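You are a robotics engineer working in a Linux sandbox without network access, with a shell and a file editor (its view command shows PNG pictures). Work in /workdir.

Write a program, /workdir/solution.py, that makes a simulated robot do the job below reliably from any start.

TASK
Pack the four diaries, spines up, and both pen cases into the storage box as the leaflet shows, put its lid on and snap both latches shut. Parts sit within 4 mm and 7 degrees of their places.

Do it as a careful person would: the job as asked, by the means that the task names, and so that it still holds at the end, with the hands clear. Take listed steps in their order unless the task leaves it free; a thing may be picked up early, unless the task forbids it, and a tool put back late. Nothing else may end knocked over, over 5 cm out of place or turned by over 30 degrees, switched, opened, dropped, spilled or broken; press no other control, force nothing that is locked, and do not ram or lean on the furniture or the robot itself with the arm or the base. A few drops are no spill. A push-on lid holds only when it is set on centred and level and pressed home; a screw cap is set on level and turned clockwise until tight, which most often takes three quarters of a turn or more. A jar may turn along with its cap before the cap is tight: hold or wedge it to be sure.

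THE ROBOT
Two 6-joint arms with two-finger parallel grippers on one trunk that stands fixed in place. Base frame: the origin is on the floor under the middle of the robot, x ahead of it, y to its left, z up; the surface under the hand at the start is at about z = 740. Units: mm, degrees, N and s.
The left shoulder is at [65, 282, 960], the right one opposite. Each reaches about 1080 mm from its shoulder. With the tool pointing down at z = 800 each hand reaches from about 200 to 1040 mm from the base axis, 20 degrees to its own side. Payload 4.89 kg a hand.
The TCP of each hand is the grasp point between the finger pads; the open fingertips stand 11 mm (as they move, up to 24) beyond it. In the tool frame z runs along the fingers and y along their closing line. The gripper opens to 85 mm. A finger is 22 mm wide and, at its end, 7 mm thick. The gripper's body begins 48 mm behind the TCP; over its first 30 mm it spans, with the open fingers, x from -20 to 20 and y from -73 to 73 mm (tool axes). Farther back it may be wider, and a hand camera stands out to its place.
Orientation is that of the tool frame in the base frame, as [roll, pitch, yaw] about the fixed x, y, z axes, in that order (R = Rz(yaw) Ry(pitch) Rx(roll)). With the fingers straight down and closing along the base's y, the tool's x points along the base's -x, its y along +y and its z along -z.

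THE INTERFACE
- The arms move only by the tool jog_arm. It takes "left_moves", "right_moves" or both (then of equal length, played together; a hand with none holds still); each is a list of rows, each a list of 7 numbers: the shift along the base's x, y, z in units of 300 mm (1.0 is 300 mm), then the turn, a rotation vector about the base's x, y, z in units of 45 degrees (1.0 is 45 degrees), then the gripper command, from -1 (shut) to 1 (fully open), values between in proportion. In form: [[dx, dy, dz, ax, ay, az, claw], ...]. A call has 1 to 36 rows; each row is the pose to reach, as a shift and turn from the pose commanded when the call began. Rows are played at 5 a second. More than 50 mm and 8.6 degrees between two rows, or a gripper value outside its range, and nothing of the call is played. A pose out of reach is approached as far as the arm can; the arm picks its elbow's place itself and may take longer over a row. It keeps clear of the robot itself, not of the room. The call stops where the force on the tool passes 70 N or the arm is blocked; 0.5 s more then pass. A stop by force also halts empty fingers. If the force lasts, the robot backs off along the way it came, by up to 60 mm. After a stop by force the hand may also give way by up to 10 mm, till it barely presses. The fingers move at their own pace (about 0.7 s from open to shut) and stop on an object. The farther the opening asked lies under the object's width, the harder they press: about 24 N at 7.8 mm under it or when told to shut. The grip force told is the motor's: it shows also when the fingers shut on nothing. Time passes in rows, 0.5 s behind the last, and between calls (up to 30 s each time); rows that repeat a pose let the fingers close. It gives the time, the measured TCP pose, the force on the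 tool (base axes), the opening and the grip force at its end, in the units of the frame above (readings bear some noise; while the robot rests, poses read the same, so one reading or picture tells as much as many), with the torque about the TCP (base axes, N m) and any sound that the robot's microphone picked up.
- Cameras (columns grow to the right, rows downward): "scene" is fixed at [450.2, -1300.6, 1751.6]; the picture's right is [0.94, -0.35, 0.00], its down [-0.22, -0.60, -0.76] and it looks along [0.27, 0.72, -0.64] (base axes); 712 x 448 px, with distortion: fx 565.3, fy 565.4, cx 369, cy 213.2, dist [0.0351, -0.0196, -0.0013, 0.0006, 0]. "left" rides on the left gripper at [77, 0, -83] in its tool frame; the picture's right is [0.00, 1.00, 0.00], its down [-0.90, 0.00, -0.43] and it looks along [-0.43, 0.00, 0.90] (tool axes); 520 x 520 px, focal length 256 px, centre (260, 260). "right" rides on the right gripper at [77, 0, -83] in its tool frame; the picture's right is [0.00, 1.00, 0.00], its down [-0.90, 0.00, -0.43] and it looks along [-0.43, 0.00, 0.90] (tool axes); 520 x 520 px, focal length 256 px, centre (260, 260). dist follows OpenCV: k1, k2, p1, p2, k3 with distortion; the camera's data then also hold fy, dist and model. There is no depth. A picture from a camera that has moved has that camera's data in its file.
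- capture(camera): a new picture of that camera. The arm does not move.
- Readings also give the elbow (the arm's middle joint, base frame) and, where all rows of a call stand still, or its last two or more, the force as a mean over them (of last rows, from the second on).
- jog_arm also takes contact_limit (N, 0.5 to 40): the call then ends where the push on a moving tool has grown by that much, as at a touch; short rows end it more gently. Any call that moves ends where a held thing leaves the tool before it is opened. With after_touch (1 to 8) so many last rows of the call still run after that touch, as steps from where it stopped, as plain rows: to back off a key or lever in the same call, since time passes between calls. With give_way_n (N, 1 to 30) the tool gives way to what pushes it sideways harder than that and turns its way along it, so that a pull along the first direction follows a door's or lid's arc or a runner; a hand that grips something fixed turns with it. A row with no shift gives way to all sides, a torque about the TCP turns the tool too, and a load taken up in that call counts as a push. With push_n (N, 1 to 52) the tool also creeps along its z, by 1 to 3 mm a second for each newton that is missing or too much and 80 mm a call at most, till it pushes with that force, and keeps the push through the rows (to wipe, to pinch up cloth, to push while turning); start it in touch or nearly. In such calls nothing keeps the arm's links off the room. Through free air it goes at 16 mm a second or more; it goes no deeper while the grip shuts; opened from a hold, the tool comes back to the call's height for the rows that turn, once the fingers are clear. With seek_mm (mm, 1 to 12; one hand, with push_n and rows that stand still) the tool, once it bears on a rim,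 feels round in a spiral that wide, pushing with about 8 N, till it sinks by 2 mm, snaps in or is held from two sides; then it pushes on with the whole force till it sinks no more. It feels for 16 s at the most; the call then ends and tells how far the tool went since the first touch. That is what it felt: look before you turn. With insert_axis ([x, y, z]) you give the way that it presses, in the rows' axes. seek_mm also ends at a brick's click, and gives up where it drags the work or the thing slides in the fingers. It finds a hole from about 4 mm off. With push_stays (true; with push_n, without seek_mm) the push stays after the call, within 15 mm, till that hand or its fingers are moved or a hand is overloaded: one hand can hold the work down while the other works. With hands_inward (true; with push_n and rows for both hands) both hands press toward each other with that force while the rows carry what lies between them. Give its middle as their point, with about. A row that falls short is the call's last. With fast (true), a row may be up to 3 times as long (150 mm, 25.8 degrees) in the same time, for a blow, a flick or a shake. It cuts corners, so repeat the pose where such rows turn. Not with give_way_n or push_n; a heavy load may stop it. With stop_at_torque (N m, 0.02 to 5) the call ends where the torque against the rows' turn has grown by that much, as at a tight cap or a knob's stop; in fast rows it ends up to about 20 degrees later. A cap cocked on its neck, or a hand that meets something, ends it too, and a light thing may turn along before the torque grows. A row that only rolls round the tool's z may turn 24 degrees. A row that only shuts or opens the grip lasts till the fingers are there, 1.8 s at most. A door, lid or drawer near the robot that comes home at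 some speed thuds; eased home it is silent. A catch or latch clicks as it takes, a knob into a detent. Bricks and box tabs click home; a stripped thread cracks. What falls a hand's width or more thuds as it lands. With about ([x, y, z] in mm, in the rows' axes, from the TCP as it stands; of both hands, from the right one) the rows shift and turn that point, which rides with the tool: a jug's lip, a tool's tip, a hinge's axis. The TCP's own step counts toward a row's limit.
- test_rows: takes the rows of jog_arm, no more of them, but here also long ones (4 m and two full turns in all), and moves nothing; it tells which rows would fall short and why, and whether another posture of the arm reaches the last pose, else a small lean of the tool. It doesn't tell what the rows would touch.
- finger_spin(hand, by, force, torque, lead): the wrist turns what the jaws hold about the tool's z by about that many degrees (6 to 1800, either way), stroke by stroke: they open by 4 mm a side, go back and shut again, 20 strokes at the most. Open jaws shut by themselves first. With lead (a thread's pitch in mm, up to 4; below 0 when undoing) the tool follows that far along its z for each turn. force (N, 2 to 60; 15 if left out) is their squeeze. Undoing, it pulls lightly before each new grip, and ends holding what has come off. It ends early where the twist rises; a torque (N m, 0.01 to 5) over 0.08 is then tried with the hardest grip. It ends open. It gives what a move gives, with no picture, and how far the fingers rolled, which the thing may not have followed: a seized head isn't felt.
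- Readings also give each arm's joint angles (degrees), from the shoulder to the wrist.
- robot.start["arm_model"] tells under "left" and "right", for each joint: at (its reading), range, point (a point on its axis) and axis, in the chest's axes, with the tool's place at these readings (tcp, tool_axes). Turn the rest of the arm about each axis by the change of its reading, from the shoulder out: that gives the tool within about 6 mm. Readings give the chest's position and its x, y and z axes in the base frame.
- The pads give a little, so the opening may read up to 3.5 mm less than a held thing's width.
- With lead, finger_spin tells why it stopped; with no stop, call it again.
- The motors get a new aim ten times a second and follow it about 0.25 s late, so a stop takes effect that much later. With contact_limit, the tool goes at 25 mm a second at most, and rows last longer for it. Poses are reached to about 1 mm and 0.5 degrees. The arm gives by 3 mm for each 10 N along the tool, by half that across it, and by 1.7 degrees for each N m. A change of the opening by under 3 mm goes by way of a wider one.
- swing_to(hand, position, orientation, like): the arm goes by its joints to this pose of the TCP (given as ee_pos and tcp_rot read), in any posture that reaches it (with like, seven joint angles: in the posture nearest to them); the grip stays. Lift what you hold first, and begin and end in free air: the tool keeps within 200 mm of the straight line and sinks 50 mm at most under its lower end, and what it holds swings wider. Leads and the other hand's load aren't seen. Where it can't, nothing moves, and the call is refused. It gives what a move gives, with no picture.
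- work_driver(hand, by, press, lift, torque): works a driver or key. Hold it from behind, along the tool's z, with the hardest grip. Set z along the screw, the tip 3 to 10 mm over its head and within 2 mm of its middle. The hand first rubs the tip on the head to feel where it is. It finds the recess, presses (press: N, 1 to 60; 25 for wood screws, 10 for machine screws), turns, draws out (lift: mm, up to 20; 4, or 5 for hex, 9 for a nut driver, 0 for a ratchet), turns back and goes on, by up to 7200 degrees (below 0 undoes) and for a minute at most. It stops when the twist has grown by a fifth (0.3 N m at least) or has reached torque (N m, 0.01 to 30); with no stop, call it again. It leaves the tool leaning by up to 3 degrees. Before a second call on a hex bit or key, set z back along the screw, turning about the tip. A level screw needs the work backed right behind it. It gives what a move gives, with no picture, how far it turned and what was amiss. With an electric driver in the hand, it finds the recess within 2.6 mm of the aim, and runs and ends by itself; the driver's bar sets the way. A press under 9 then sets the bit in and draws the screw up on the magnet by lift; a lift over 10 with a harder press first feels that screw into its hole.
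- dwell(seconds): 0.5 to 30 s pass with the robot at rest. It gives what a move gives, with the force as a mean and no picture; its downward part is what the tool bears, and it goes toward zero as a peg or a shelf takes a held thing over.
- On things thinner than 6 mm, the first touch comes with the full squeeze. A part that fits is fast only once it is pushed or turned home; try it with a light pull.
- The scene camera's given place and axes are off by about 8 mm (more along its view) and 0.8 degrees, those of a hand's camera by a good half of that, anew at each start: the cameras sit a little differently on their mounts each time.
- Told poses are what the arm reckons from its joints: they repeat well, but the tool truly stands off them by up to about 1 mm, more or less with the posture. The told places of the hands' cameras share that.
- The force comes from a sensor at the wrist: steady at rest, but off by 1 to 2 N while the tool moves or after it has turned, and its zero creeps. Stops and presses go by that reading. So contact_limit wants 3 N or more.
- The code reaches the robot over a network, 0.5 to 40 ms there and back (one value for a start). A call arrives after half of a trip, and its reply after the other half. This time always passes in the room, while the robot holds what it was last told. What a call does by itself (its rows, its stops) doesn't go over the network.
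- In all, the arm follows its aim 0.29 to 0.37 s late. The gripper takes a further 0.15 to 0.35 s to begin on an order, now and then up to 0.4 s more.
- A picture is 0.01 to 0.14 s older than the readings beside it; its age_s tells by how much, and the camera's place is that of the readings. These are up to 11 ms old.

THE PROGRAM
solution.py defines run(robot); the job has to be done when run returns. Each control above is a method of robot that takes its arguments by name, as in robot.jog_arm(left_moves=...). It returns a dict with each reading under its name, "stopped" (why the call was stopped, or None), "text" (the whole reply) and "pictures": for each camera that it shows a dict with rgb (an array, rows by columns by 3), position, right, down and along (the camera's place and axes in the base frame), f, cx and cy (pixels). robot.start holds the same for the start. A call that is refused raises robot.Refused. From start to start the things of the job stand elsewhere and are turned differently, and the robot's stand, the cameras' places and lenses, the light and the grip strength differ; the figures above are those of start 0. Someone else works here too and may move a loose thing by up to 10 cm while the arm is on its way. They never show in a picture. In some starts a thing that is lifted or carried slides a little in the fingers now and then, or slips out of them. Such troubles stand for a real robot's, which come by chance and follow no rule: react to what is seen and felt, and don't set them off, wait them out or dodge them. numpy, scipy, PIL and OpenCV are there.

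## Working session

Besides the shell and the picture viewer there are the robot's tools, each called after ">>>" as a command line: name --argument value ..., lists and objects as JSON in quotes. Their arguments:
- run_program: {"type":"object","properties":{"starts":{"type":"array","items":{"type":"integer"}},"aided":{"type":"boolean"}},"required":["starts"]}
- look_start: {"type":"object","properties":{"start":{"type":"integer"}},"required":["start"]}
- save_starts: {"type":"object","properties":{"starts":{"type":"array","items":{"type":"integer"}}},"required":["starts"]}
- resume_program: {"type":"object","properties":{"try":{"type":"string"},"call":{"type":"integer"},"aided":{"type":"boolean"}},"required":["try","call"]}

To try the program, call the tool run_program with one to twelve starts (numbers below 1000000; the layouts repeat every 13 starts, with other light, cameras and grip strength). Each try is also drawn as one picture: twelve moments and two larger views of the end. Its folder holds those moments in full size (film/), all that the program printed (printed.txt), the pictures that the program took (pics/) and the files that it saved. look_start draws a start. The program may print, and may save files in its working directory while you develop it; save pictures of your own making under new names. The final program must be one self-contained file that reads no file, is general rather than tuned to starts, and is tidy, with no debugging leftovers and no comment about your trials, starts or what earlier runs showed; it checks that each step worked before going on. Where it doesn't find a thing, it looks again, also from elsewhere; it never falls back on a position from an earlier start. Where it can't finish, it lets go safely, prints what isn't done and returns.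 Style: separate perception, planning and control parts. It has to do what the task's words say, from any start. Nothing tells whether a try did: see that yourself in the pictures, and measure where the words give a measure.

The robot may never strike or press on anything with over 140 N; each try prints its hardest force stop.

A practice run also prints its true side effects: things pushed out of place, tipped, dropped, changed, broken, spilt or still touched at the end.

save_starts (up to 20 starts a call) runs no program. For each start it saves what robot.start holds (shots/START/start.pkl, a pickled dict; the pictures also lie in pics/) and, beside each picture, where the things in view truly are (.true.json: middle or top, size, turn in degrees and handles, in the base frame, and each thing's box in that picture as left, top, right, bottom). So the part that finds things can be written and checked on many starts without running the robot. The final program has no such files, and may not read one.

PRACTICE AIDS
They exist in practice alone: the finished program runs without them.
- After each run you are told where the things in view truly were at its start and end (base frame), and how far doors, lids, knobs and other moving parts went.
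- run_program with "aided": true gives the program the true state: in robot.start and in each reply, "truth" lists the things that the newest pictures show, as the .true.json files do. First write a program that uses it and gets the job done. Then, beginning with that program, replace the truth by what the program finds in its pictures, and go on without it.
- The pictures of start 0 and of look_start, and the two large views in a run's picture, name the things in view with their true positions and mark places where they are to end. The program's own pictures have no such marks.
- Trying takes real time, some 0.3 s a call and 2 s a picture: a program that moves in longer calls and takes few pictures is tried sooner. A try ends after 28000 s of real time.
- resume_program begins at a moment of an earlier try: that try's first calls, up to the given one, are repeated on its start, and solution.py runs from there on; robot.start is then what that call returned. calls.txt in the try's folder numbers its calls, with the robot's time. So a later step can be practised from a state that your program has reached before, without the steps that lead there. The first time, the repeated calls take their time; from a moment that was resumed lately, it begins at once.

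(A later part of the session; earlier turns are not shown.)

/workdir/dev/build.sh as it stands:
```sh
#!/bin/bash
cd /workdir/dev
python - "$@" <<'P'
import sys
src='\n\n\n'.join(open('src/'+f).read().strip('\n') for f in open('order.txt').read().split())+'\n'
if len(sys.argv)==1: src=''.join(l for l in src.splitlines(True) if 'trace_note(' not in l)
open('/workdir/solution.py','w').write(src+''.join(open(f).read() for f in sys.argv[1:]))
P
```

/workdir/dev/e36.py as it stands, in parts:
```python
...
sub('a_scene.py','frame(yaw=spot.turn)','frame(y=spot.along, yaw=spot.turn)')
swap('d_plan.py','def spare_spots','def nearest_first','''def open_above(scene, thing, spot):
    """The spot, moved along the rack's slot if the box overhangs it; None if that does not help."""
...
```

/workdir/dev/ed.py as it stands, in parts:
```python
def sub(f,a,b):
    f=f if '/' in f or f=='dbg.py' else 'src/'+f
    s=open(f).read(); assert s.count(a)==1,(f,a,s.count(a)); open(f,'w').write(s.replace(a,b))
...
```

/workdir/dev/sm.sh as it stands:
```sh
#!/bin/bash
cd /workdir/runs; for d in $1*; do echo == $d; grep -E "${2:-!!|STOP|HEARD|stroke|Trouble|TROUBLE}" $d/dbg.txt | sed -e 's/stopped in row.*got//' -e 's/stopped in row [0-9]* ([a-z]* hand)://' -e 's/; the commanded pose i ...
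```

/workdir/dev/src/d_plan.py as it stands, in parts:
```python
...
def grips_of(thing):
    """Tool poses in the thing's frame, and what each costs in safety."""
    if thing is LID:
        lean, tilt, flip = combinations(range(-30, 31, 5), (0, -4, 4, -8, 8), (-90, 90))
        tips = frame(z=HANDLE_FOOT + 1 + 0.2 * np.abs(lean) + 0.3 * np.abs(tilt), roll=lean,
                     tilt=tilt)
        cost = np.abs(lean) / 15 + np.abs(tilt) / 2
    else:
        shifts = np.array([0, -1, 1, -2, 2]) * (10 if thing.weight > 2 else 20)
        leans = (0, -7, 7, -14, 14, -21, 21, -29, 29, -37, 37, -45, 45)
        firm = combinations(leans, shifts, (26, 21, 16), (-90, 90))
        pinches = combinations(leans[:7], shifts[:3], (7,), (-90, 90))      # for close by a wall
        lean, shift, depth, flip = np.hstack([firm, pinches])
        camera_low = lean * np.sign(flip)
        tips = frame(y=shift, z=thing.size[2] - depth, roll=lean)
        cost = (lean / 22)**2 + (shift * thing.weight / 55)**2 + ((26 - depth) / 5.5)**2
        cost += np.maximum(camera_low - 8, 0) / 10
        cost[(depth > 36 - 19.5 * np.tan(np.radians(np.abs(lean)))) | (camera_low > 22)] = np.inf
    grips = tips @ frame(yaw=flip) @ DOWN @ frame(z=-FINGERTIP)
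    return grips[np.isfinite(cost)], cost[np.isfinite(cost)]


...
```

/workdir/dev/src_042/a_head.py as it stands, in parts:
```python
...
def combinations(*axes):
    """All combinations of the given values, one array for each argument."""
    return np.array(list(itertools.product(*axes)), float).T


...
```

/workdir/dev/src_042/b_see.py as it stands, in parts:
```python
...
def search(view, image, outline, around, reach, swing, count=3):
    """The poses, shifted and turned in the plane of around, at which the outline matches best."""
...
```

```bash
cd /workdir/runs/045_start3014; sed 's/stopped in row/row/; s/the force on the tool changed by as much as was asked.*None/touch/; s/; the commanded pose is now the measured one//' dbg.txt | head -110 | cut -c1-150
```

```text
[4 428s]     hand green  sup 0.97 n 56 d 0.4 [ -0.2  -2.5 -18.2  -0.5   0.    0.1] true-est [-0.2 -1.5  0.1] yaw -0.2 tilt 6/5.8
[4 428s] bite 8.003785743461862
[7 431s]     hand green  sup 1.00 n 58 d 0.4 [-0.3  0.4 -1.2  0.4 -0.   0.1] true-est [ 0.4 -1.5  1.9] yaw 0.3 tilt 7/7.1
[9 437s]     hand green  sup 0.95 n 57 d 0.5 [-0.2  0.8 -2.3  1.1 -0.   0.1] true-est [ 0.3 -0.7  2.9] yaw 0.1 tilt 2/2.2
[12 446s] STOP right row 14 (right hand): touch [806.9, 158.2, 885.6] [-0.2, 0.2, 0.2] 17.9
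[12 446s]   seat green  [-0.3  1.3 -2.5  0.4  0.1 -0.4] (-2.5, 0)
[15 451s]     thing green  sup 1.00 n 80 d 0.3 1.00 true-est [ 0.6 -0.2  0. ] yaw -0.3 tilt 0/0.0
[15 451s] PLAN green pen case right cost 1.3 lean 14 tip [  0. -20.  94.] cam [  -0.  -120.6  179.2] 0,11 -> green pen case True 0 (0.4s)
[18 455s]     thing green  sup 0.96 n 77 d 0.4 1.00 true-est [0.5 0.3 0. ] yaw -0.4 tilt 0/0.0
[22 467s] !!FELL green pen case [818.0, 178.0, 810.0] 165.0 -> [796.0, 91.0, 808.0] 167.0 tilt 5 since 21
[22 467s] STOP right row 17 (right hand): the held thing left the tool None [808.3, 150.7, 964.1] [0.0, -0.1, -0.7] 0.0
[23 469s]   TROUBLE  the green pen case is not in the fingers None
[27 476s]     box  sup 0.95 n 164 d 0.2  true-est [ 0.4 -0.2 -0.5] yaw -0.0 tilt 0/0.0
[30 481s]     thing lid sup 1.00 n 111 d 0.4 1.00 true-est [-0.1 -0.1  0.3] yaw -0.5 tilt 0/0.0
[30 481s]     thing blue d sup 0.00 n 0 d 10.0 0.00 true-est [-0.2  1.   0. ] yaw 0.1 tilt 0/0.0
[30 481s]     thing blue d sup 0.00 n 0 d 10.0 0.00 true-est [-127.9  533.5   -6. ] yaw -81.0 tilt 0/0.0
[30 481s]     thing blue d sup 0.00 n 0 d 10.0 0.00 true-est [-130.1  533.9    0. ] yaw -81.0 tilt 0/0.0
[30 481s]     thing pink d sup 0.00 n 0 d 10.0 0.00 true-est [-0.1  0.5  0. ] yaw 0.0 tilt 0/0.0
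[30 481s]     thing pink d sup 0.17 n 14 d 2.6 0.00 true-est [-168.5 -322.2   -6. ] yaw -3.3 tilt 0/0.0
[30 481s]     thing pink d sup 0.19 n 15 d 2.3 0.00 true-est [-178.7 -325.3    0. ] yaw -5.5 tilt 0/0.0
[30 481s]     thing purple sup 0.00 n 0 d 10.0 0.00 true-est [-0.3 -0.5  0. ] yaw -0.1 tilt 0/0.0
[30 481s]     thing purple sup 0.23 n 18 d 10.0 0.00 true-est [-147.7 -404.7   -6. ] yaw -5.9 tilt 0/0.0
[30 481s]     thing purple sup 0.23 n 18 d 1.9 0.00 true-est [-144.9 -338.6    0. ] yaw -6.1 tilt 0/0.0
[30 481s]     thing white  sup 0.00 n 0 d 10.0 0.00 true-est [-0.3  1.9  0. ] yaw 0.0 tilt 0/0.0
[30 481s]     thing white  sup 0.44 n 35 d 0.8 1.00 true-est [-173.9  126.4   -6. ] yaw -78.6 tilt 0/0.0
[30 481s]     thing white  sup 0.46 n 37 d 0.8 1.00 true-est [-179.  146.    0.] yaw -78.4 tilt 0/0.0
[30 481s]     thing yellow sup 1.00 n 44 d 0.5 1.00 true-est [-0.3  0.9  0. ] yaw 0.2 tilt 0/0.0
[33 488s]     thing blue d sup 0.00 n 0 d 10.0 0.00 true-est [-0.2  1.   0. ] yaw 0.1 tilt 0/0.0
[33 488s]     thing blue d sup 0.00 n 0 d 10.0 0.00 true-est [-130.   535.8   -6. ] yaw -81.0 tilt 0/0.0
[33 488s]     thing blue d sup 0.00 n 0 d 10.0 0.00 true-est [-130.9  536.     0. ] yaw -81.0 tilt 0/0.0
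[33 488s]     thing pink d sup 0.00 n 0 d 10.0 0.00 true-est [-0.1  0.5  0. ] yaw 0.0 tilt 0/0.0
[33 488s]     thing pink d sup 0.00 n 0 d 10.0 0.00 true-est [-122.   486.8   -6. ] yaw -81.0 tilt 0/0.0
[33 488s]     thing pink d sup 0.00 n 0 d 10.0 0.00 true-est [-122.9  487.     0. ] yaw -81.0 tilt 0/0.0
[33 488s]     thing purple sup 0.00 n 0 d 10.0 0.00 true-est [-0.3 -0.5  0. ] yaw -0.1 tilt 0/0.0
[33 488s]     thing purple sup 0.00 n 0 d 10.0 0.00 true-est [-115.   439.8   -6. ] yaw -81.0 tilt 0/0.0
[33 488s]     thing purple sup 0.00 n 0 d 10.0 0.00 true-est [-115.9  440.     0. ] yaw -81.0 tilt 0/0.0
[33 488s]     thing white  sup 1.00 n 4 d 10.0 0.00 true-est [-15.2 -10.5   0. ] yaw 6.6 tilt 0/0.0
[33 488s]     thing white  sup 0.42 n 34 d 0.8 0.00 true-est [-194.5  143.8   -6. ] yaw -78.2 tilt 0/0.0
[33 488s]     thing white  sup 0.40 n 32 d 0.8 0.00 true-est [-198.4  151.9    0. ] yaw -78.0 tilt 0/0.0
[36 495s]     thing blue d sup 1.00 n 80 d 0.3 1.00 true-est [0.4 0.1 0. ] yaw 0.0 tilt 0/0.0
[36 495s]     thing pink d sup 1.00 n 80 d 0.3 1.00 true-est [ 0.3 -0.   0. ] yaw 0.1 tilt 0/0.0
[36 495s]     thing purple sup 1.00 n 80 d 0.3 1.00 true-est [ 0.7 -0.6  0. ] yaw 0.3 tilt 0/0.0
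[36 495s]     thing white  sup 0.99 n 79 d 0.3 1.00 true-est [ 0.2 -0.1  0. ] yaw 0.1 tilt 0/0.0
[42 507s]     thing green  sup 0.72 n 58 d 0.7 1.00 true-est [-1.   6.6 -2. ] yaw 0.9 tilt 5/0.0
[42 507s] PLAN green pen case right cost 0.0 lean 0 tip [ 0.  0. 94.] cam [ -0. -77. 201.] 0,11 -> green pen case True 0 (0.6s)
[47 519s]     thing green  sup 0.84 n 52 d 0.7 1.00 true-est [ 0.1  1.2 -2. ] yaw 0.4 tilt 5/0.0
[47 519s] PLAN green pen case right cost 0.0 lean 0 tip [ 0.  0. 94.] cam [ -0. -77. 201.] 0,11 -> green pen case True 0 (0.4s)
[50 523s]     thing green  sup 0.86 n 54 d 0.7 1.00 true-est [-0.2  1.4 -2. ] yaw 0.3 tilt 5/0.0
[54 539s] HEARD right None click [784.0, 82.2, 1049.0] [0.9, 0.1, -1.0] 17.9
[55 539s]     hand green  sup 0.98 n 49 d 2.3 [-0.1  2.3 -7.7  2.9  0.  -0.2] true-est [0.8 2.  5.1] yaw -0.4 tilt 11/9.3
[59 547s]     hand green  sup 0.98 n 49 d 2.1 [-0.3  1.8  0.4  1.1 -0.  -0. ] true-est [1.  2.  4.6] yaw 0.0 tilt 2/1.2
[59 547s]     box  sup 0.98 n 102 d 0.2  true-est [ 0.5  0.3 -0.5] yaw -0.0 tilt 0/0.0
[61 554s]     hand green  sup 0.98 n 48 d 2.2 [-0.2  1.5  1.9  0.9 -0.   0. ] true-est [0.8 2.  2.4] yaw -0.0 tilt 2/0.7
[61 554s]     box  sup 0.78 n 36 d 0.3  true-est [ 0.4  0.5 -0.5] yaw 0.1 tilt 0/0.0
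[64 562s] STOP right row 11 (right hand): touch [851.0, -241.8, 868.1] [-0.2, 0.2, 0.1] 17.9
[64 562s]   seat green  [ 0.  -0.8 -1.6 -0.2 -0.2  0.1] (0, 0)
[67 566s]     box  sup 0.98 n 63 d 0.2  true-est [ 0.7  0.3 -0.5] yaw 0.1 tilt 0/0.0
[67 566s]     thing green  sup 0.99 n 79 d 0.3 1.00 true-est [0.8 0.  0. ] yaw -0.1 tilt 0/0.0
[67 566s]   home green  [-0.   1.3  0.2]
[71 572s]     box  sup 0.99 n 167 d 0.2  true-est [ 0.7  0.3 -0.5] yaw -0.0 tilt 0/0.0
[71 572s]     thing blue d sup 1.00 n 80 d 0.3 1.00 true-est [0.3 1.  0. ] yaw -0.0 tilt 0/0.0
[71 572s]     thing pink d sup 1.00 n 80 d 0.3 1.00 true-est [0.8 0.8 0. ] yaw 0.2 tilt 0/0.0
[71 572s]     thing purple sup 1.00 n 80 d 0.3 1.00 true-est [ 0.7 -0.   0. ] yaw 0.3 tilt 0/0.0
[71 572s]     thing white  sup 0.97 n 78 d 0.3 1.00 true-est [0.  0.7 0. ] yaw 0.1 tilt 0/0.0
[71 572s]     thing yellow sup 1.00 n 80 d 0.4 1.00 true-est [0.2 0.5 0. ] yaw 0.0 tilt 0/0.0
[71 572s]     thing green  sup 1.00 n 80 d 0.4 1.00 true-est [0.2 0.1 0. ] yaw -0.1 tilt 0/0.0
[71 572s]   home blue d [-1.  -0.2  0. ]
[71 572s]   home pink d [ 0.2  0.1 -0.2]
[71 572s]   home purple [-0.2  0.5 -0.3]
[71 572s]   home white  [-0.8  0.5 -0.1]
[71 572s]   home yellow [ 0.9 -0.3 -0.1]
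[71 572s]   home green  [0.6 1.1 0.1]
[71 572s] PLAN lid right cost 0.0 lean 0 tip [ 0.  0. 18.] cam [ -0. -77. 125.] 0,22 -> lid True 0 (0.1s)
[74 579s]     thing lid sup 1.00 n 109 d 0.3 1.00 true-est [ 0.  -0.3  0.3] yaw -0.5 tilt 0/0.0
[79 601s] !!FELL handled box lid [951.0, -592.0, 760.0] -178.0 -> [957.0, -530.0, 772.0] -175.0 tilt 1 since 78
[79 601s]   TROUBLE  the lid is not in the fingers None
[80 602s] !!MOVED handled box lid [957.0, -530.0, 772.0] -175.0 -> [957.0, -530.0, 760.0] -176.0 tilt 0 since 79
[80 602s] STOP right row 2 (right hand): the held thing left the tool None [946.7, -591.4, 986.1] [0.5, 0.3, -0.1] 0.0
[80 602s]   TROUBLE  the right hand did not arrive: row 2 (right hand): the held thing left the tool None
[84 606s]     thing lid sup 1.00 n 121 d 0.2 1.00 true-est [0.1 0.1 0.3] yaw -0.5 tilt 0/0.0
[84 606s] PLAN lid right cost 0.0 lean 0 tip [ 0.  0. 18.] cam [ -0. -77. 125.] 0,22 -> lid True 0 (0.1s)
[87 610s]     thing lid sup 1.00 n 109 d 0.3 1.00 true-est [ 0.  -0.5  0.3] yaw -0.5 tilt 0/0.0
[93 633s]     hand lid sup 0.86 n 36 d 0.3 [-0.5 -0.6  1.1  0.2  0.2 -0. ] true-est [ 0.7 -0.2 -0.1] yaw -0.2 tilt 6/5.7
[99 644s]     box  sup 0.93 n 102 d 0.3  true-est [-0.  -1.4 -0.5] yaw -0.0 tilt 0/0.0
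[99 644s]     hand lid sup 0.65 n 84 d 0.2 [ 0.1 -0.2  0.1 -0.3  0.1 -0.1] true-est [ 0.1 -0.4 -0.9] yaw -0.1 tilt 0/0.3
[99 644s]     box  sup 0.92 n 102 d 0.3  true-est [ 0.6  0.3 -0.5] yaw -0.0 tilt 0/0.0
[104 650s]     hand lid sup 0.65 n 84 d 0.2 [-0.1  0.   0.1  0.1 -0.1  0.1] true-est [ 0.8  0.2 -1. ] yaw 0.3 tilt 0/0.2
[104 650s]     box  sup 0.89 n 64 d 0.4  true-est [ 0.5  0.3 -0.5] yaw 0.0 tilt 0/0.0
[106 654s] STOP right row 6 (right hand): touch [836.1, -166.0, 943.6] [-0.6, -0.2, 2.0] 20.4
[107 654s]     hand lid sup 1.00 n 41 d 0.3 [ 0.   2.  -0.2  3.4  0.1  0. ] true-est [ 0.1 -0.3 -0.3] yaw -0.1 tilt 4/3.6
[107 654s]   seat lid [ 0.3  1.9 10.7  3.6 -0.1  0.1] (0, 0)
[116 669s]     hand lid sup 0.62 n 79 d 0.2 [-0.  -0.1  0.2 -0.3  0.   0. ] true-est [ 0.1  0.3 -1.1] yaw -0.6 tilt 0/0.2
[116 669s]     box  sup 0.92 n 105 d 0.3  true-est [-0.1  0.6 -0.5] yaw 0.1 tilt 0/0.0
[121 675s]     hand lid sup 0.67 n 86 d 0.2 [-0.  -0.   0.1 -0.1 -0.   0. ] true-est [ 0.7 -0.1 -0.7] yaw -0.2 tilt 0/0.4
[121 675s]     box  sup 0.90 n 65 d 0.4  true-est [ 0.6 -0.2 -0.5] yaw -0.0 tilt 0/0.0
[123 679s] STOP right row 6 (right hand): touch [837.0, -165.6, 943.5] [-0.8, 0.3, 0.9] 20.4
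[124 679s]     hand lid sup 0.93 n 40 d 0.3 [ 0.1  1.9 -0.2  3.3 -0.1 -0. ] true-est [ 0.3  0.6 -0.4] yaw -0.1 tilt 4/3.6
[124 679s]   seat lid [ 0.8  1.8 10.7  3.6 -0.   0. ] (0, 0)
[133 694s]     hand lid sup 0.62 n 80 d 0.2 [ 0.  -0.1  0.2 -0.3 -0.   0.1] true-est [ 0.1  0.5 -0.7] yaw -0.1 tilt 0/0.3
[133 694s]     box  sup 0.93 n 103 d 0.3  true-est [ 0.5  0.8 -0.5] yaw 0.1 tilt 0/0.0
[138 700s]     hand lid sup 0.64 n 83 d 0.2 [-0.   0.   0.   0.  -0.   0.1] true-est [-0.2  0.3 -0.9] yaw -0.2 tilt 0/0.3
[138 700s]     box  sup 0.89 n 62 d 0.4  true-est [ 0.4  0.5 -0.5] yaw -0.1 tilt 0/0.0
[140 704s] STOP right row 6 (right hand): touch [835.7, -165.8, 943.6] [0.5, 0.3, 0.9] 20.4
[141 704s]     hand lid sup 0.93 n 40 d 0.3 [ 0.1  2.  -0.2  3.3  0.1 -0.1] true-est [ 0.5 -0.  -0.5] yaw -0.1 tilt 4/3.5
[141 704s]   seat lid [ 0.2  1.8 10.8  3.5 -0.   0.1] (0, 0)
[146 723s] !!SLID handled box lid [-2.1 -0.6 21.3] -> [-3.6  0.5 28.1] tilt 2 0 since 145
[148 725s]     hand lid sup 0.94 n 44 d 0.2 [ 0.1 -0.1 -6.7  0.  -0.1  0. ] true-est [ 0.5  0.7 -1.2] yaw -0.2 tilt 0/0.4
[151 734s]     hand lid sup 1.00 n 48 d 0.2 [ 0.   0.  -0.1  0.  -0.  -0. ] true-est [ 0.3  0.2 -0.9] yaw 0.3 tilt 0/0.3
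[154 740s] STOP right row 10 (right hand): touch [956.3, -529.3, 788.2] [-0.1, -0.6, -0.3] 20.7
[154 740s]   seat lid [ 0.5 -0.4  0.6  0.1 -0.   0.2] (0, 0)
```

```bash
cd /workdir/runs; python - <<'P'
import glob,re,numpy as np,collections
cnt=collections.Counter()
for f in sorted(glob.glob('0[1-4]*_start*/dbg.txt')):
    if int(f[:3])<15: continue
    plan=None; z=None; Ls=open(f).read().splitlines()
    for i,l in enumerate(Ls):
        m=re.search(r'PLAN (\w+).*(left|right) cost (\S+) lean (\S+) tip \[(.*?)\].*\] (\S+) ->',l)
        if m: plan=m.groups()
        if ' seat ' in l and plan: cnt[('lid' if plan[0]=='lid' else 'case' if plan[0] in('green','yellow') else 'diary',abs(float(plan[4].split()[1])))]+=1
        if 'TROUBLE' in l and ('not in the fingers' in l or 'left the tool' in l) and plan:
            near=Ls[max(0,i-3):i+40]
            st=[x for x in Ls[max(0,i-3):i] if 'left the tool' in x and 'STOP' in x]
            zz=re.search(r'\[([-\d.]+), ([-\d.]+), ([-\d.]+)\]',st[0]).group(3) if st else '?'
            mv=[x for x in near if ('FELL' in x or 'MOVED' in x) and plan[0] in x]
            d=''
            if mv:
                a,b=[np.array(eval(s)) for s in re.findall(r'\[[-\d.]+, [-\d.]+, [-\d.]+\]',mv[0])[:2]]; d=f"{b-a} {mv[0].split('tilt')[1]}"
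            print(f[:14],plan[0],'lean',plan[3],'tip',plan[4],plan[5],'z',zz,d)
print(cnt)
P
grep -h "not in the fingers\|left the tool" 033*/printed.txt 036*/printed.txt 042*/printed.txt | sort | uniq -c
```

```text
020_start6/dbg yellow lean 0 tip   0.   0. 104. 0,11 z 1050.9 [  1.   0. -40.]  0 since 189
022_start261/d yellow lean 0 tip   0.   0. 104. 0,11 z 910.4 [  1.   7. -60.]  0 since 159
022_start263/d lid lean 0 tip  0.  0. 18. 0,22 z ? [ 48. -25.   0.]  0 since 196
022_start269/d blue lean 0 tip   0.   0. 108. 0,11 z 914.3 
022_start269/d pink lean 0 tip  0.  0. 98. 0,11 z 1040.1 [ 22.  -6. -29.]  19 since 114
022_start272/d white lean 21 tip  0.  0. 98. -3,11 z 910.4 
023_start284/d yellow lean 0 tip  0.  0. 99. 0,11 z 1030.8 [ 11.  41. -40.]  0 since 365
024_start275/d lid lean 0 tip  0.  0. 18. 0,22 z 821.7 
025_start277/d pink lean 0 tip  0.  0. 98. 0,11 z 911.4 
025_start277/d lid lean 0 tip  0.  0. 18. 0,22 z 967.2 [ -9.   3. -39.]  0 since 293
029_start392/d lid lean 0 tip  0.  0. 18. 0,22 z 820.2 
029_start395/d yellow lean 0 tip  0.  0. 99. 0,11 z 912.7 
030_start397/d pink lean -21 tip  0. 10. 98. 0,11 z 1043.8 [-24.  11. -27.]  21 since 74
030_start398/d lid lean 0 tip  0.  0. 18. 0,22 z ? [59. 46.  0.]  0 since 226
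032_start527/d lid lean 0 tip  0.  0. 18. 0,22 z 879.5 [  0.   0. -40.]  0 since 328
032_start528/d blue lean 0 tip   0.   0. 103. 0,11 z 909.2 
032_start528/d white lean 14 tip  0.  0. 98. 0,11 z 911.2 
041_start2011/ lid lean 0 tip  0.  0. 18. 0,22 z 823.4 
043_start3004/ lid lean 0 tip  0.  0. 18. 0,22 z 978.7 
043_start3014/ blue lean 7 tip   0.   0. 103. 0,11 z 940.9 
045_start3014/ green lean 14 tip   0. -20.  94. 0,11 z 964.1 [-22. -87.  -2.]  5 since 21
045_start3014/ lid lean 0 tip  0.  0. 18. 0,22 z ? [ 6. 62. 12.]  1 since 78
045_start3014/ lid lean 0 tip  0.  0. 18. 0,22 z 986.1 [  0.   0. -12.]  0 since 79
045_start3014/ lid lean 0 tip  0.  0. 18. 0,22 z 993.6 [  37. -103.  -43.]  4 since 760
Counter({('diary', 0.0): 366, ('lid', 0.0): 215, ('case', 0.0): 116, ('diary', 10.0): 39, ('case', 20.0): 37, ('diary', 20.0): 31, ('case', 40.0): 3})
      3 While packing the blue diary: the blue diary is not in the fingers.
      1 While packing the green pen case: the green pen case is not in the fingers.
      1 While packing the green pen case: the right hand did not arrive: stopped in row 10 (right hand): the held thing left the tool; the commanded pose is now the measured one.
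      1 While packing the pink diary: the left hand did not arrive: stopped in row 8 (left hand): the held thing left the tool; the commanded pose is now the measured one.
      1 While packing the purple diary: the purple diary is not in the fingers.
      1 While packing the purple diary: the right hand did not arrive: stopped in row 10 (right hand): the held thing left the tool; the commanded pose is now the measured one.
      4 While putting the lid on: the lid is not in the fingers.
```

```bash
cd /workdir/dev; cat tp.py | head -40; ./build.sh; python tp.py 0 1 2 3 4 5 6 7 8 9 10 11 12 > /tmp/tp_old.txt 2>&1; python - <<'P'
from ed import *
sub('d_plan.py','''        shifts = np.array([0, -1, 1, -2, 2]) * (10 if thing.weight > 2 else 20)
''','''        shifts = [s for s in (0, -10, 10, -20, 20, -40, 40) if abs(s) * thing.weight < 80]
''')
sub('d_plan.py','(shift * thing.weight / 55)**2','(shift / 14)**2')
sub('d_plan.py','''combinations(leans[:7], shifts[:3], (7,), (-90, 90))      #''','''combinations(leans[:7], shifts[:-2], (7,), (-90, 90))     #''')
P
./build.sh; python tp.py 0 1 2 3 4 5 6 7 8 9 10 11 12 > /tmp/tp_new.txt 2>&1; diff /tmp/tp_old.txt /tmp/tp_new.txt | grep -i "green\|yellow" | cut -c1-220 | head -70
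```

```text
import sys,time
from t_latch import *
def desc(g):
    tip=g[:3,3]+24*g[:3,2]
    return f"lean {math.degrees(math.atan2(g[1,2],-g[2,2])):4.0f} tl {math.degrees(math.asin(g[0,2])):3.0f} off {tip[1]:4.0f} z {tip[2]:4.0f} cam {np.sign(g[1,0]):2.0f} camz {(g@[77,0,-83,1])[2]:4.0f}"
def simulate(sc,parts=True,verbose=True):
    t0=time.time(); d=None if box_within_reach(sc,8) else plan_drag(sc); ok=True
    if d:
        b=sc.box; sc=sc.with_box(d[1][-1]@inv(d[1][0])@sc.box); print('   drag',d[0],sc.box[:2,3]-b[:2,3],round(heading(inv(b)@sc.box)),round(time.time()-t0,1),'s')
    elif not box_within_reach(sc,8): print('   NO DRAG',round(time.time()-t0,1))
    for p in (*PARTS,LID) if parts else ():
        for hop in range(3):
            t0=time.time(); c=plan_carry(sc,p)
            if c is None: print('  ',p.name,'NONE'); ok=False; break
            goal=sc.at(c.goal); d,k=best_docks(sc.without(p),c.side,p,goal,c.grip[None],False)
            if verbose and (c.cost>5.5 or hop): print(f'   {p.name[:6]:6} {c.side:5} cost {c.cost:4.1f} {desc(c.grip)} take {c.dock.tilt},{c.dock.spare} put {d[0].tilt},{d[0].rise} -> {c.goal.owner.name[:5]} {c.goal.in_box} {c.goal.turn} room {gripper_room(sc.without(p),goal@d[0].offset(p)@c.grip,p.grip+5):.1f} t {time.time()-t0:.1f}')
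            sc.places[p]=goal
            if c.goal.owner==p and c.goal.in_box: break
        sc.places[p]=sc.home(p)
    for end in(1,-1):
        for sh in(lift_stroke,press_stroke):
            st=plan_stroke(sc,end,sh,None if sh is lift_stroke else st)
            if st is None: print('   latch',end,sh.__name__,'NONE'); ok=False; continue
            z=st.tools[0,:3,2]; T=sc.hinge(end)@st.tools; B=gripper_balls(0); P=transform(T,B[:,:3])
            if verbose and abs(z[1])>.3: print('   latch',end,sh.__name__,st.side,'az',round(math.degrees(math.atan2(-z[1],-z[0]))),'lean',round(math.degrees(math.acos(-z[2]))),'x',st.tools[0,:3,0],'slack',posture(st.side,T).slack.min().round(),'room',gripper_room(replace(sc.packed(),shut=frozenset({end})),T,0).min().round(1),'ends',gripper_room(sc.packed(),T[[0,-1]],0),'spin',posture(st.side,T[0]).spin.round(),'far',(P[...,0]+B[:,3]-0.58*(P[...,2]-740)).max().round())
    return ok
if __name__=='__main__':
  for s in map(int,sys.argv[1:]):
    sc,_=truth_scene(s); print('== layout',s,sc.box[:2,3],round(heading(sc.box))); simulate(sc)
<    yellow right cost  5.9 lean    7 tl   0 off    0 z   99 cam  1 camz  215 take 0,11 put -5,10 -> yello True 0 room 1.6 t 0.7
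<    green  right cost  0.1 lean    7 tl   0 off    0 z   94 cam  1 camz  210 take 0,11 put 0,0 -> green True 0 room 4.0 t 0.5
>    yellow right cost  5.9 lean    7 tl   0 off    0 z   99 cam  1 camz  215 take 0,11 put -5,10 -> yello True 0 room 1.6 t 0.6
>    green  right cost  0.1 lean    7 tl   0 off    0 z   94 cam  1 camz  210 take 0,11 put 0,0 -> green True 0 room 4.0 t 0.4
<    yellow left  cost  5.6 lean    0 tl   0 off  -20 z   99 cam  1 camz  206 take 0,11 put -5,10 -> yello True 0 room 2.1 t 1.2
>    yellow left  cost  5.8 lean    7 tl   0 off    0 z   99 cam  1 camz  215 take 0,11 put -5,10 -> yello True 0 room 1.6 t 1.2
```

```bash
cd /workdir/dev; sed 's/(c.cost>5.5 or hop)/True/' tp.py > tp2.py; python tp2.py 0 1 2 3 4 5 6 7 8 9 10 11 12 2>&1 | grep -v "off *-\?0 \|latch" | cut -c1-130
```

```text
== layout 0 [856. -67.] -8
   drag left [-0.  0.] -21 0.8 s
== layout 1 [ 835. -160.] 85
   pink d left  cost  5.9 lean  -14 tl   0 off   10 z   98 cam  1 camz  183 take -6,11 put 0,0 -> white True 0 room 14.8 t 2.7
== layout 2 [ 773. -190.] -90
== layout 3 [ 811. -331.] 88
== layout 4 [ 791. -246.] -95
== layout 5 [ 803. -203.] -103
   pink d left  cost  1.4 lean    7 tl   0 off  -10 z   98 cam -1 camz  195 take -3,11 put 0,0 -> pink  True 0 room 4.0 t 0.4
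== layout 6 [ 826. -146.] 100
== layout 7 [ 887. -154.] 102
   pink d left  cost  5.0 lean  -21 tl   0 off   10 z   98 cam  1 camz  170 take 0,11 put 2.5,0 -> white True 0 room 10.5 t 3.5
   white  left  cost  1.7 lean  -21 tl   0 off   10 z   98 cam -1 camz  225 take 0,11 put 2.5,0 -> white True 0 room 7.9 t 0.4
   green  left  cost  0.9 lean  -14 tl   0 off   10 z   94 cam -1 camz  216 take 0,11 put 0,0 -> green True 0 room 3.6 t 0.5
== layout 8 [ 834. -187.] 168
   drag left [0. 0.] -14 0.8 s
== layout 9 [ 838. -192.] -68
== layout 10 [ 796. -246.] 93
   pink d right cost  1.9 lean   21 tl   0 off  -10 z   98 cam  1 camz  225 take -3,11 put 0,0 -> pink  True 0 room 4.0 t 0.3
== layout 11 [ 836. -167.] -81
   white  right cost  4.1 lean   21 tl   0 off  -10 z   98 cam -1 camz  170 take -3,11 put 0,0 -> white True 0 room 4.0 t 0.4
   green  right cost  2.0 lean   14 tl   0 off  -10 z   94 cam -1 camz  179 take -3,11 put 0,0 -> green True 0 room 3.6 t 0.5
== layout 12 [ 852. -243.] -168
   drag right [-42.  -0.] 27 3.8 s
```

```bash
cd /workdir/dev; ./build.sh dbg.py
```

```text
(no output)
```

>>> run_program --starts '[3004,3014,3015,3010,1010,1011,3011,3008]' --aided true

```text
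start 3004: the program ran to its end; ended at 727 s after 291 calls; force stops 0; side effects: none; picture: runs/046_start3004/film.png
truly, at the start (base frame, mm): ribbed storage box middle [835.0, -160.0, 822.0], turned 85.0 degrees; blue diary middle [827.0, 165.0, 812.0], turned -179.0 degrees; pink diary middle [976.0, 169.0, 812.0], turned -179.0 degrees; purple diary middle [774.0, 164.0, 812.0], turned -179.0 degrees; white diary middle [923.0, 168.0, 812.0], turned -179.0 degrees; green pen case middle [875.0, 166.0, 810.0], turned -179.0 degrees; yellow pen case middle [726.0, 162.0, 810.0], turned -179.0 degrees; handled box lid middle [832.0, -590.0, 760.0], turned -68.0 degrees; left ribbed box latch middle [817.0, -344.0, 876.0], turned to 120.0 degrees (shut 0.0, open 120.0); book rack middle [854.0, 166.0, 762.0], turned 1.0 degrees; right ribbed box latch middle [852.0, 25.0, 876.0], turned to 120.0 degrees (shut 0.0, open 120.0)
truly, at the end (base frame, mm): ribbed storage box middle [835.0, -161.0, 822.0], turned 84.0 degrees; blue diary middle [823.0, -271.0, 806.0], turned -96.0 degrees; pink diary middle [829.0, -224.0, 806.0], turned -95.0 degrees; purple diary middle [835.0, -175.0, 806.0], turned -95.0 degrees; white diary middle [837.0, -127.0, 806.0], turned -96.0 degrees; green pen case middle [843.0, -85.0, 804.0], turned -95.0 degrees; yellow pen case middle [845.0, -45.0, 804.0], turned -96.0 degrees; handled box lid middle [835.0, -160.0, 912.0], turned 84.0 degrees; left ribbed box latch middle [819.0, -328.0, 902.0], turned to -0.0 degrees (shut 0.0, open 120.0)
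truly, parts that move: left ribbed box latch turns from 0 (shut) to 120 (open) degrees: 120 at the start, -0 to 120 on the way, -0 at the end; right ribbed box latch turns from 0 (shut) to 120 (open) degrees: 120 at the start, -0 to 120 on the way, -0 at the end
The box is packed and latched.

start 3014: the program ran to its end; ended at 604 s after 253 calls; force stops 0; side effects: none; picture: runs/046_start3014/film.png
truly, at the start (base frame, mm): ribbed storage box middle [836.0, -167.0, 822.0], turned -81.0 degrees; blue diary middle [770.0, 191.0, 812.0], turned 166.0 degrees; pink diary middle [914.0, 154.0, 812.0], turned 166.0 degrees; purple diary middle [719.0, 204.0, 812.0], turned 166.0 degrees; white diary middle [863.0, 167.0, 812.0], turned 166.0 degrees; green pen case middle [817.0, 179.0, 810.0], turned 166.0 degrees; yellow pen case middle [672.0, 216.0, 810.0], turned 166.0 degrees; handled box lid middle [951.0, -592.0, 760.0], turned -178.0 degrees; left ribbed box latch middle [807.0, 16.0, 876.0], turned to 120.0 degrees (shut 0.0, open 120.0); book rack middle [796.0, 184.0, 762.0], turned -14.0 degrees
truly, at the end (base frame, mm): ribbed storage box middle [836.0, -168.0, 822.0], turned -81.0 degrees; blue diary middle [819.0, -59.0, 806.0], turned 99.0 degrees; pink diary middle [827.0, -108.0, 806.0], turned 99.0 degrees; purple diary middle [834.0, -154.0, 806.0], turned 99.0 degrees; white diary middle [841.0, -203.0, 806.0], turned 99.0 degrees; green pen case middle [848.0, -246.0, 804.0], turned 99.0 degrees; yellow pen case middle [853.0, -283.0, 804.0], turned 99.0 degrees; handled box lid middle [836.0, -168.0, 912.0], turned -81.0 degrees
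truly, parts that move: left ribbed box latch turns from 0 (shut) to 120 (open) degrees: 120 at the start, -0 to 120 on the way, -0 at the end; right ribbed box latch turns from 0 (shut) to 120 (open) degrees: 120 at the start, -0 to 120 on the way, -0 at the end
The box is packed and latched.

start 3015: the program ran to its end; ended at 725 s after 282 calls; force stops 0; side effects: none; picture: runs/046_start3015/film.png
truly, at the start (base frame, mm): ribbed storage box middle [852.0, -243.0, 822.0], turned -168.0 degrees; blue diary middle [757.0, 112.0, 812.0], turned -176.0 degrees; pink diary middle [906.0, 123.0, 812.0], turned -176.0 degrees; purple diary middle [704.0, 108.0, 812.0], turned -176.0 degrees; white diary middle [853.0, 119.0, 812.0], turned -176.0 degrees; green pen case middle [805.0, 115.0, 810.0], turned -176.0 degrees; yellow pen case middle [656.0, 104.0, 810.0], turned -176.0 degrees; handled box lid middle [802.0, -606.0, 760.0], turned 177.0 degrees; right ribbed box latch middle [671.0, -280.0, 876.0], turned to 120.0 degrees (shut 0.0, open 120.0); book rack middle [783.0, 114.0, 762.0], turned 4.0 degrees
truly, at the end (base frame, mm): ribbed storage box middle [816.0, -239.0, 822.0], turned -142.0 degrees; blue diary middle [903.0, -170.0, 806.0], turned 38.0 degrees; pink diary middle [866.0, -201.0, 806.0], turned 38.0 degrees; purple diary middle [827.0, -231.0, 806.0], turned 38.0 degrees; white diary middle [790.0, -260.0, 806.0], turned 38.0 degrees; green pen case middle [756.0, -288.0, 804.0], turned 38.0 degrees; yellow pen case middle [726.0, -311.0, 804.0], turned 39.0 degrees; handled box lid middle [817.0, -239.0, 912.0], turned 39.0 degrees; right ribbed box latch middle [684.0, -344.0, 902.0], turned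 to -0.0 degrees (shut 0.0, open 120.0)
truly, parts that move: right ribbed box latch turns from 0 (shut) to 120 (open) degrees: 120 at the start, -0 to 120 on the way, -0 at the end; left ribbed box latch turns from 0 (shut) to 120 (open) degrees: 120 at the start, -0 to 120 on the way, 0 at the end
The box is packed and latched.

start 3010: the program ran to its end; ended at 723 s after 295 calls; force stops 0; side effects: none; picture: runs/046_start3010/film.png
truly, at the start (base frame, mm): ribbed storage box middle [887.0, -154.0, 822.0], turned 102.0 degrees; blue diary middle [782.0, 178.0, 812.0], turned -162.0 degrees; pink diary middle [924.0, 223.0, 812.0], turned -162.0 degrees; purple diary middle [731.0, 162.0, 812.0], turned -162.0 degrees; white diary middle [873.0, 207.0, 812.0], turned -162.0 degrees; green pen case middle [827.0, 193.0, 810.0], turned -162.0 degrees; yellow pen case middle [685.0, 147.0, 810.0], turned -162.0 degrees; handled box lid middle [917.0, -558.0, 760.0], turned 177.0 degrees; right ribbed box latch middle [848.0, 27.0, 876.0], turned to 120.0 degrees (shut 0.0, open 120.0); left ribbed box latch middle [925.0, -336.0, 876.0], turned to 120.0 degrees (shut 0.0, open 120.0)
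truly, at the end (base frame, mm): ribbed storage box middle [887.0, -156.0, 822.0], turned 102.0 degrees; blue diary middle [910.0, -265.0, 806.0], turned -78.0 degrees; pink diary middle [900.0, -216.0, 806.0], turned -79.0 degrees; purple diary middle [890.0, -170.0, 806.0], turned -78.0 degrees; white diary middle [881.0, -124.0, 806.0], turned -79.0 degrees; green pen case middle [872.0, -81.0, 804.0], turned -78.0 degrees; yellow pen case middle [865.0, -42.0, 804.0], turned -78.0 degrees; handled box lid middle [887.0, -156.0, 912.0], turned -79.0 degrees
truly, parts that move: right ribbed box latch turns from 0 (shut) to 120 (open) degrees: 120 at the start, -0 to 120 on the way, -0 at the end; left ribbed box latch turns from 0 (shut) to 120 (open) degrees: 120 at the start, -0 to 120 on the way, -0 at the end
The box is packed and latched.

start 1010: the program ran to its end; ended at 706 s after 294 calls; force stops 0; side effects: none; picture: runs/046_start1010/film.png
truly, at the start (base frame, mm): ribbed storage box middle [838.0, -192.0, 822.0], turned -68.0 degrees; blue diary middle [785.0, 89.0, 812.0], turned -164.0 degrees; pink diary middle [928.0, 129.0, 812.0], turned -164.0 degrees; purple diary middle [734.0, 75.0, 812.0], turned -164.0 degrees; white diary middle [877.0, 115.0, 812.0], turned -164.0 degrees; green pen case middle [831.0, 102.0, 810.0], turned -164.0 degrees; yellow pen case middle [688.0, 62.0, 810.0], turned -164.0 degrees; handled box lid middle [833.0, -629.0, 760.0], turned -120.0 degrees; left ribbed box latch middle [768.0, -21.0, 877.0], turned to 118.5 degrees (shut 0.0, open 120.0); book rack middle [810.0, 96.0, 762.0], turned 16.0 degrees
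truly, at the end (base frame, mm): ribbed storage box middle [839.0, -194.0, 822.0], turned -68.0 degrees; blue diary middle [797.0, -92.0, 806.0], turned 112.0 degrees; pink diary middle [816.0, -138.0, 806.0], turned 112.0 degrees; purple diary middle [834.0, -182.0, 806.0], turned 112.0 degrees; white diary middle [853.0, -226.0, 806.0], turned 112.0 degrees; green pen case middle [869.0, -266.0, 804.0], turned 112.0 degrees; yellow pen case middle [883.0, -302.0, 804.0], turned 112.0 degrees; handled box lid middle [839.0, -195.0, 912.0], turned -67.0 degrees
truly, parts that move: left ribbed box latch turns from 0 (shut) to 120 (open) degrees: 118.5 at the start, -0 to 118.5 on the way, -0 at the end; right ribbed box latch turns from 0 (shut) to 120 (open) degrees: 120 at the start, -0 to 120 on the way, -0 at the end
The box is packed and latched.

start 1011: the program ran to its end; ended at 648 s after 273 calls; force stops 0; side effects: none; picture: runs/046_start1011/film.png
truly, at the start (base frame, mm): ribbed storage box middle [796.0, -246.0, 822.0], turned 93.0 degrees; blue diary middle [788.0, 94.0, 812.0], turned 161.0 degrees; pink diary middle [929.0, 44.0, 812.0], turned 161.0 degrees; purple diary middle [738.0, 111.0, 812.0], turned 161.0 degrees; white diary middle [879.0, 62.0, 812.0], turned 161.0 degrees; green pen case middle [834.0, 78.0, 810.0], turned 161.0 degrees; yellow pen case middle [693.0, 127.0, 810.0], turned 161.0 degrees; handled box lid middle [866.0, -625.0, 760.0], turned 6.0 degrees; right ribbed box latch middle [785.0, -61.0, 876.0], turned to 120.0 degrees (shut 0.0, open 120.0); left ribbed box latch middle [807.0, -431.0, 876.0], turned to 120.0 degrees (shut 0.0, open 120.0); book rack middle [813.0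, 85.0, 762.0], turned -19.0 degrees
truly, at the end (base frame, mm): ribbed storage box middle [797.0, -247.0, 822.0], turned 94.0 degrees; blue diary middle [802.0, -358.0, 806.0], turned -86.0 degrees; pink diary middle [800.0, -309.0, 806.0], turned -86.0 degrees; purple diary middle [798.0, -262.0, 806.0], turned -86.0 degrees; white diary middle [794.0, -213.0, 806.0], turned -86.0 degrees; green pen case middle [792.0, -170.0, 804.0], turned -86.0 degrees; yellow pen case middle [788.0, -132.0, 804.0], turned -86.0 degrees; handled box lid middle [797.0, -247.0, 912.0], turned -86.0 degrees; left ribbed box latch middle [807.0, -416.0, 902.0], turned to -0.0 degrees (shut 0.0, open 120.0)
truly, parts that move: right ribbed box latch turns from 0 (shut) to 120 (open) degrees: 120 at the start, -0 to 120 on the way, -0 at the end; left ribbed box latch turns from 0 (shut) to 120 (open) degrees: 120 at the start, -0 to 120 on the way, -0 at the end
The box is packed and latched.

start 3011: the program ran to its end; ended at 848 s after 327 calls; force stops 0; side effects: none; picture: runs/046_start3011/film.png
truly, at the start (base frame, mm): ribbed storage box middle [834.0, -187.0, 822.0], turned 168.0 degrees; blue diary middle [782.0, 246.0, 812.0], turned 157.0 degrees; pink diary middle [920.0, 189.0, 812.0], turned 157.0 degrees; purple diary middle [733.0, 267.0, 812.0], turned 157.0 degrees; white diary middle [871.0, 209.0, 812.0], turned 157.0 degrees; green pen case middle [827.0, 228.0, 810.0], turned 157.0 degrees; yellow pen case middle [689.0, 285.0, 810.0], turned 157.0 degrees; handled box lid middle [936.0, -560.0, 760.0], turned -3.0 degrees; right ribbed box latch middle [653.0, -148.0, 876.0], turned to 120.0 degrees (shut 0.0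, open 120.0); book rack middle [807.0, 236.0, 762.0], turned -23.0 degrees
truly, at the end (base frame, mm): ribbed storage box middle [837.0, -188.0, 822.0], turned 154.0 degrees; blue diary middle [937.0, -234.0, 806.0], turned -25.0 degrees; pink diary middle [892.0, -215.0, 806.0], turned -26.0 degrees; purple diary middle [849.0, -193.0, 806.0], turned -25.0 degrees; white diary middle [806.0, -175.0, 806.0], turned -26.0 degrees; green pen case middle [769.0, -154.0, 804.0], turned -26.0 degrees; yellow pen case middle [733.0, -138.0, 804.0], turned -26.0 degrees; handled box lid middle [837.0, -188.0, 912.0], turned 154.0 degrees; right ribbed box latch middle [685.0, -115.0, 902.0], turned to -0.0 degrees (shut 0.0, open 120.0)
truly, parts that move: right ribbed box latch turns from 0 (shut) to 120 (open) degrees: 120 at the start, -0 to 120 on the way, -0 at the end; left ribbed box latch turns from 0 (shut) to 120 (open) degrees: 120 at the start, -0 to 120 on the way, -0 at the end
While putting the lid on: the lid is not in the fingers.
The box is packed and latched.

start 3008: the program ran to its end; ended at 670 s after 278 calls; force stops 0; side effects: none; picture: runs/046_start3008/film.png
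truly, at the start (base frame, mm): ribbed storage box middle [803.0, -203.0, 822.0], turned -103.0 degrees; blue diary middle [761.0, 142.0, 812.0], turned 177.0 degrees; pink diary middle [909.0, 134.0, 812.0], turned 177.0 degrees; purple diary middle [708.0, 145.0, 812.0], turned 177.0 degrees; white diary middle [856.0, 137.0, 812.0], turned 177.0 degrees; green pen case middle [808.0, 139.0, 810.0], turned 177.0 degrees; yellow pen case middle [660.0, 147.0, 810.0], turned 177.0 degrees; handled box lid middle [901.0, -664.0, 760.0], turned 158.0 degrees; right ribbed box latch middle [762.0, -384.0, 876.0], turned to 120.0 degrees (shut 0.0, open 120.0); left ribbed box latch middle [843.0, -22.0, 876.0], turned to 120.0 degrees (shut 0.0, open 120.0); book rack middle [787.0, 140.0, 762.0], turned -3.0 degrees
truly, at the end (base frame, mm): ribbed storage box middle [803.0, -203.0, 822.0], turned -103.0 degrees; blue diary middle [827.0, -95.0, 806.0], turned 77.0 degrees; pink diary middle [817.0, -143.0, 806.0], turned 77.0 degrees; purple diary middle [806.0, -190.0, 806.0], turned 77.0 degrees; white diary middle [795.0, -235.0, 806.0], turned 78.0 degrees; green pen case middle [785.0, -277.0, 804.0], turned 77.0 degrees; yellow pen case middle [777.0, -315.0, 804.0], turned 77.0 degrees; handled box lid middle [802.0, -203.0, 912.0], turned 77.0 degrees; right ribbed box latch middle [766.0, -367.0, 902.0], turned to -0.0 degrees (shut 0.0, open 120.0)
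truly, parts that move: right ribbed box latch turns from 0 (shut) to 120 (open) degrees: 120 at the start, -0 to 120 on the way, -0 at the end; left ribbed box latch turns from 0 (shut) to 120 (open) degrees: 120 at the start, -0 to 120 on the way, -0 at the end
While packing the green pen case: no hand can carry the green pen case from where it is.
The box is packed and latched.
```

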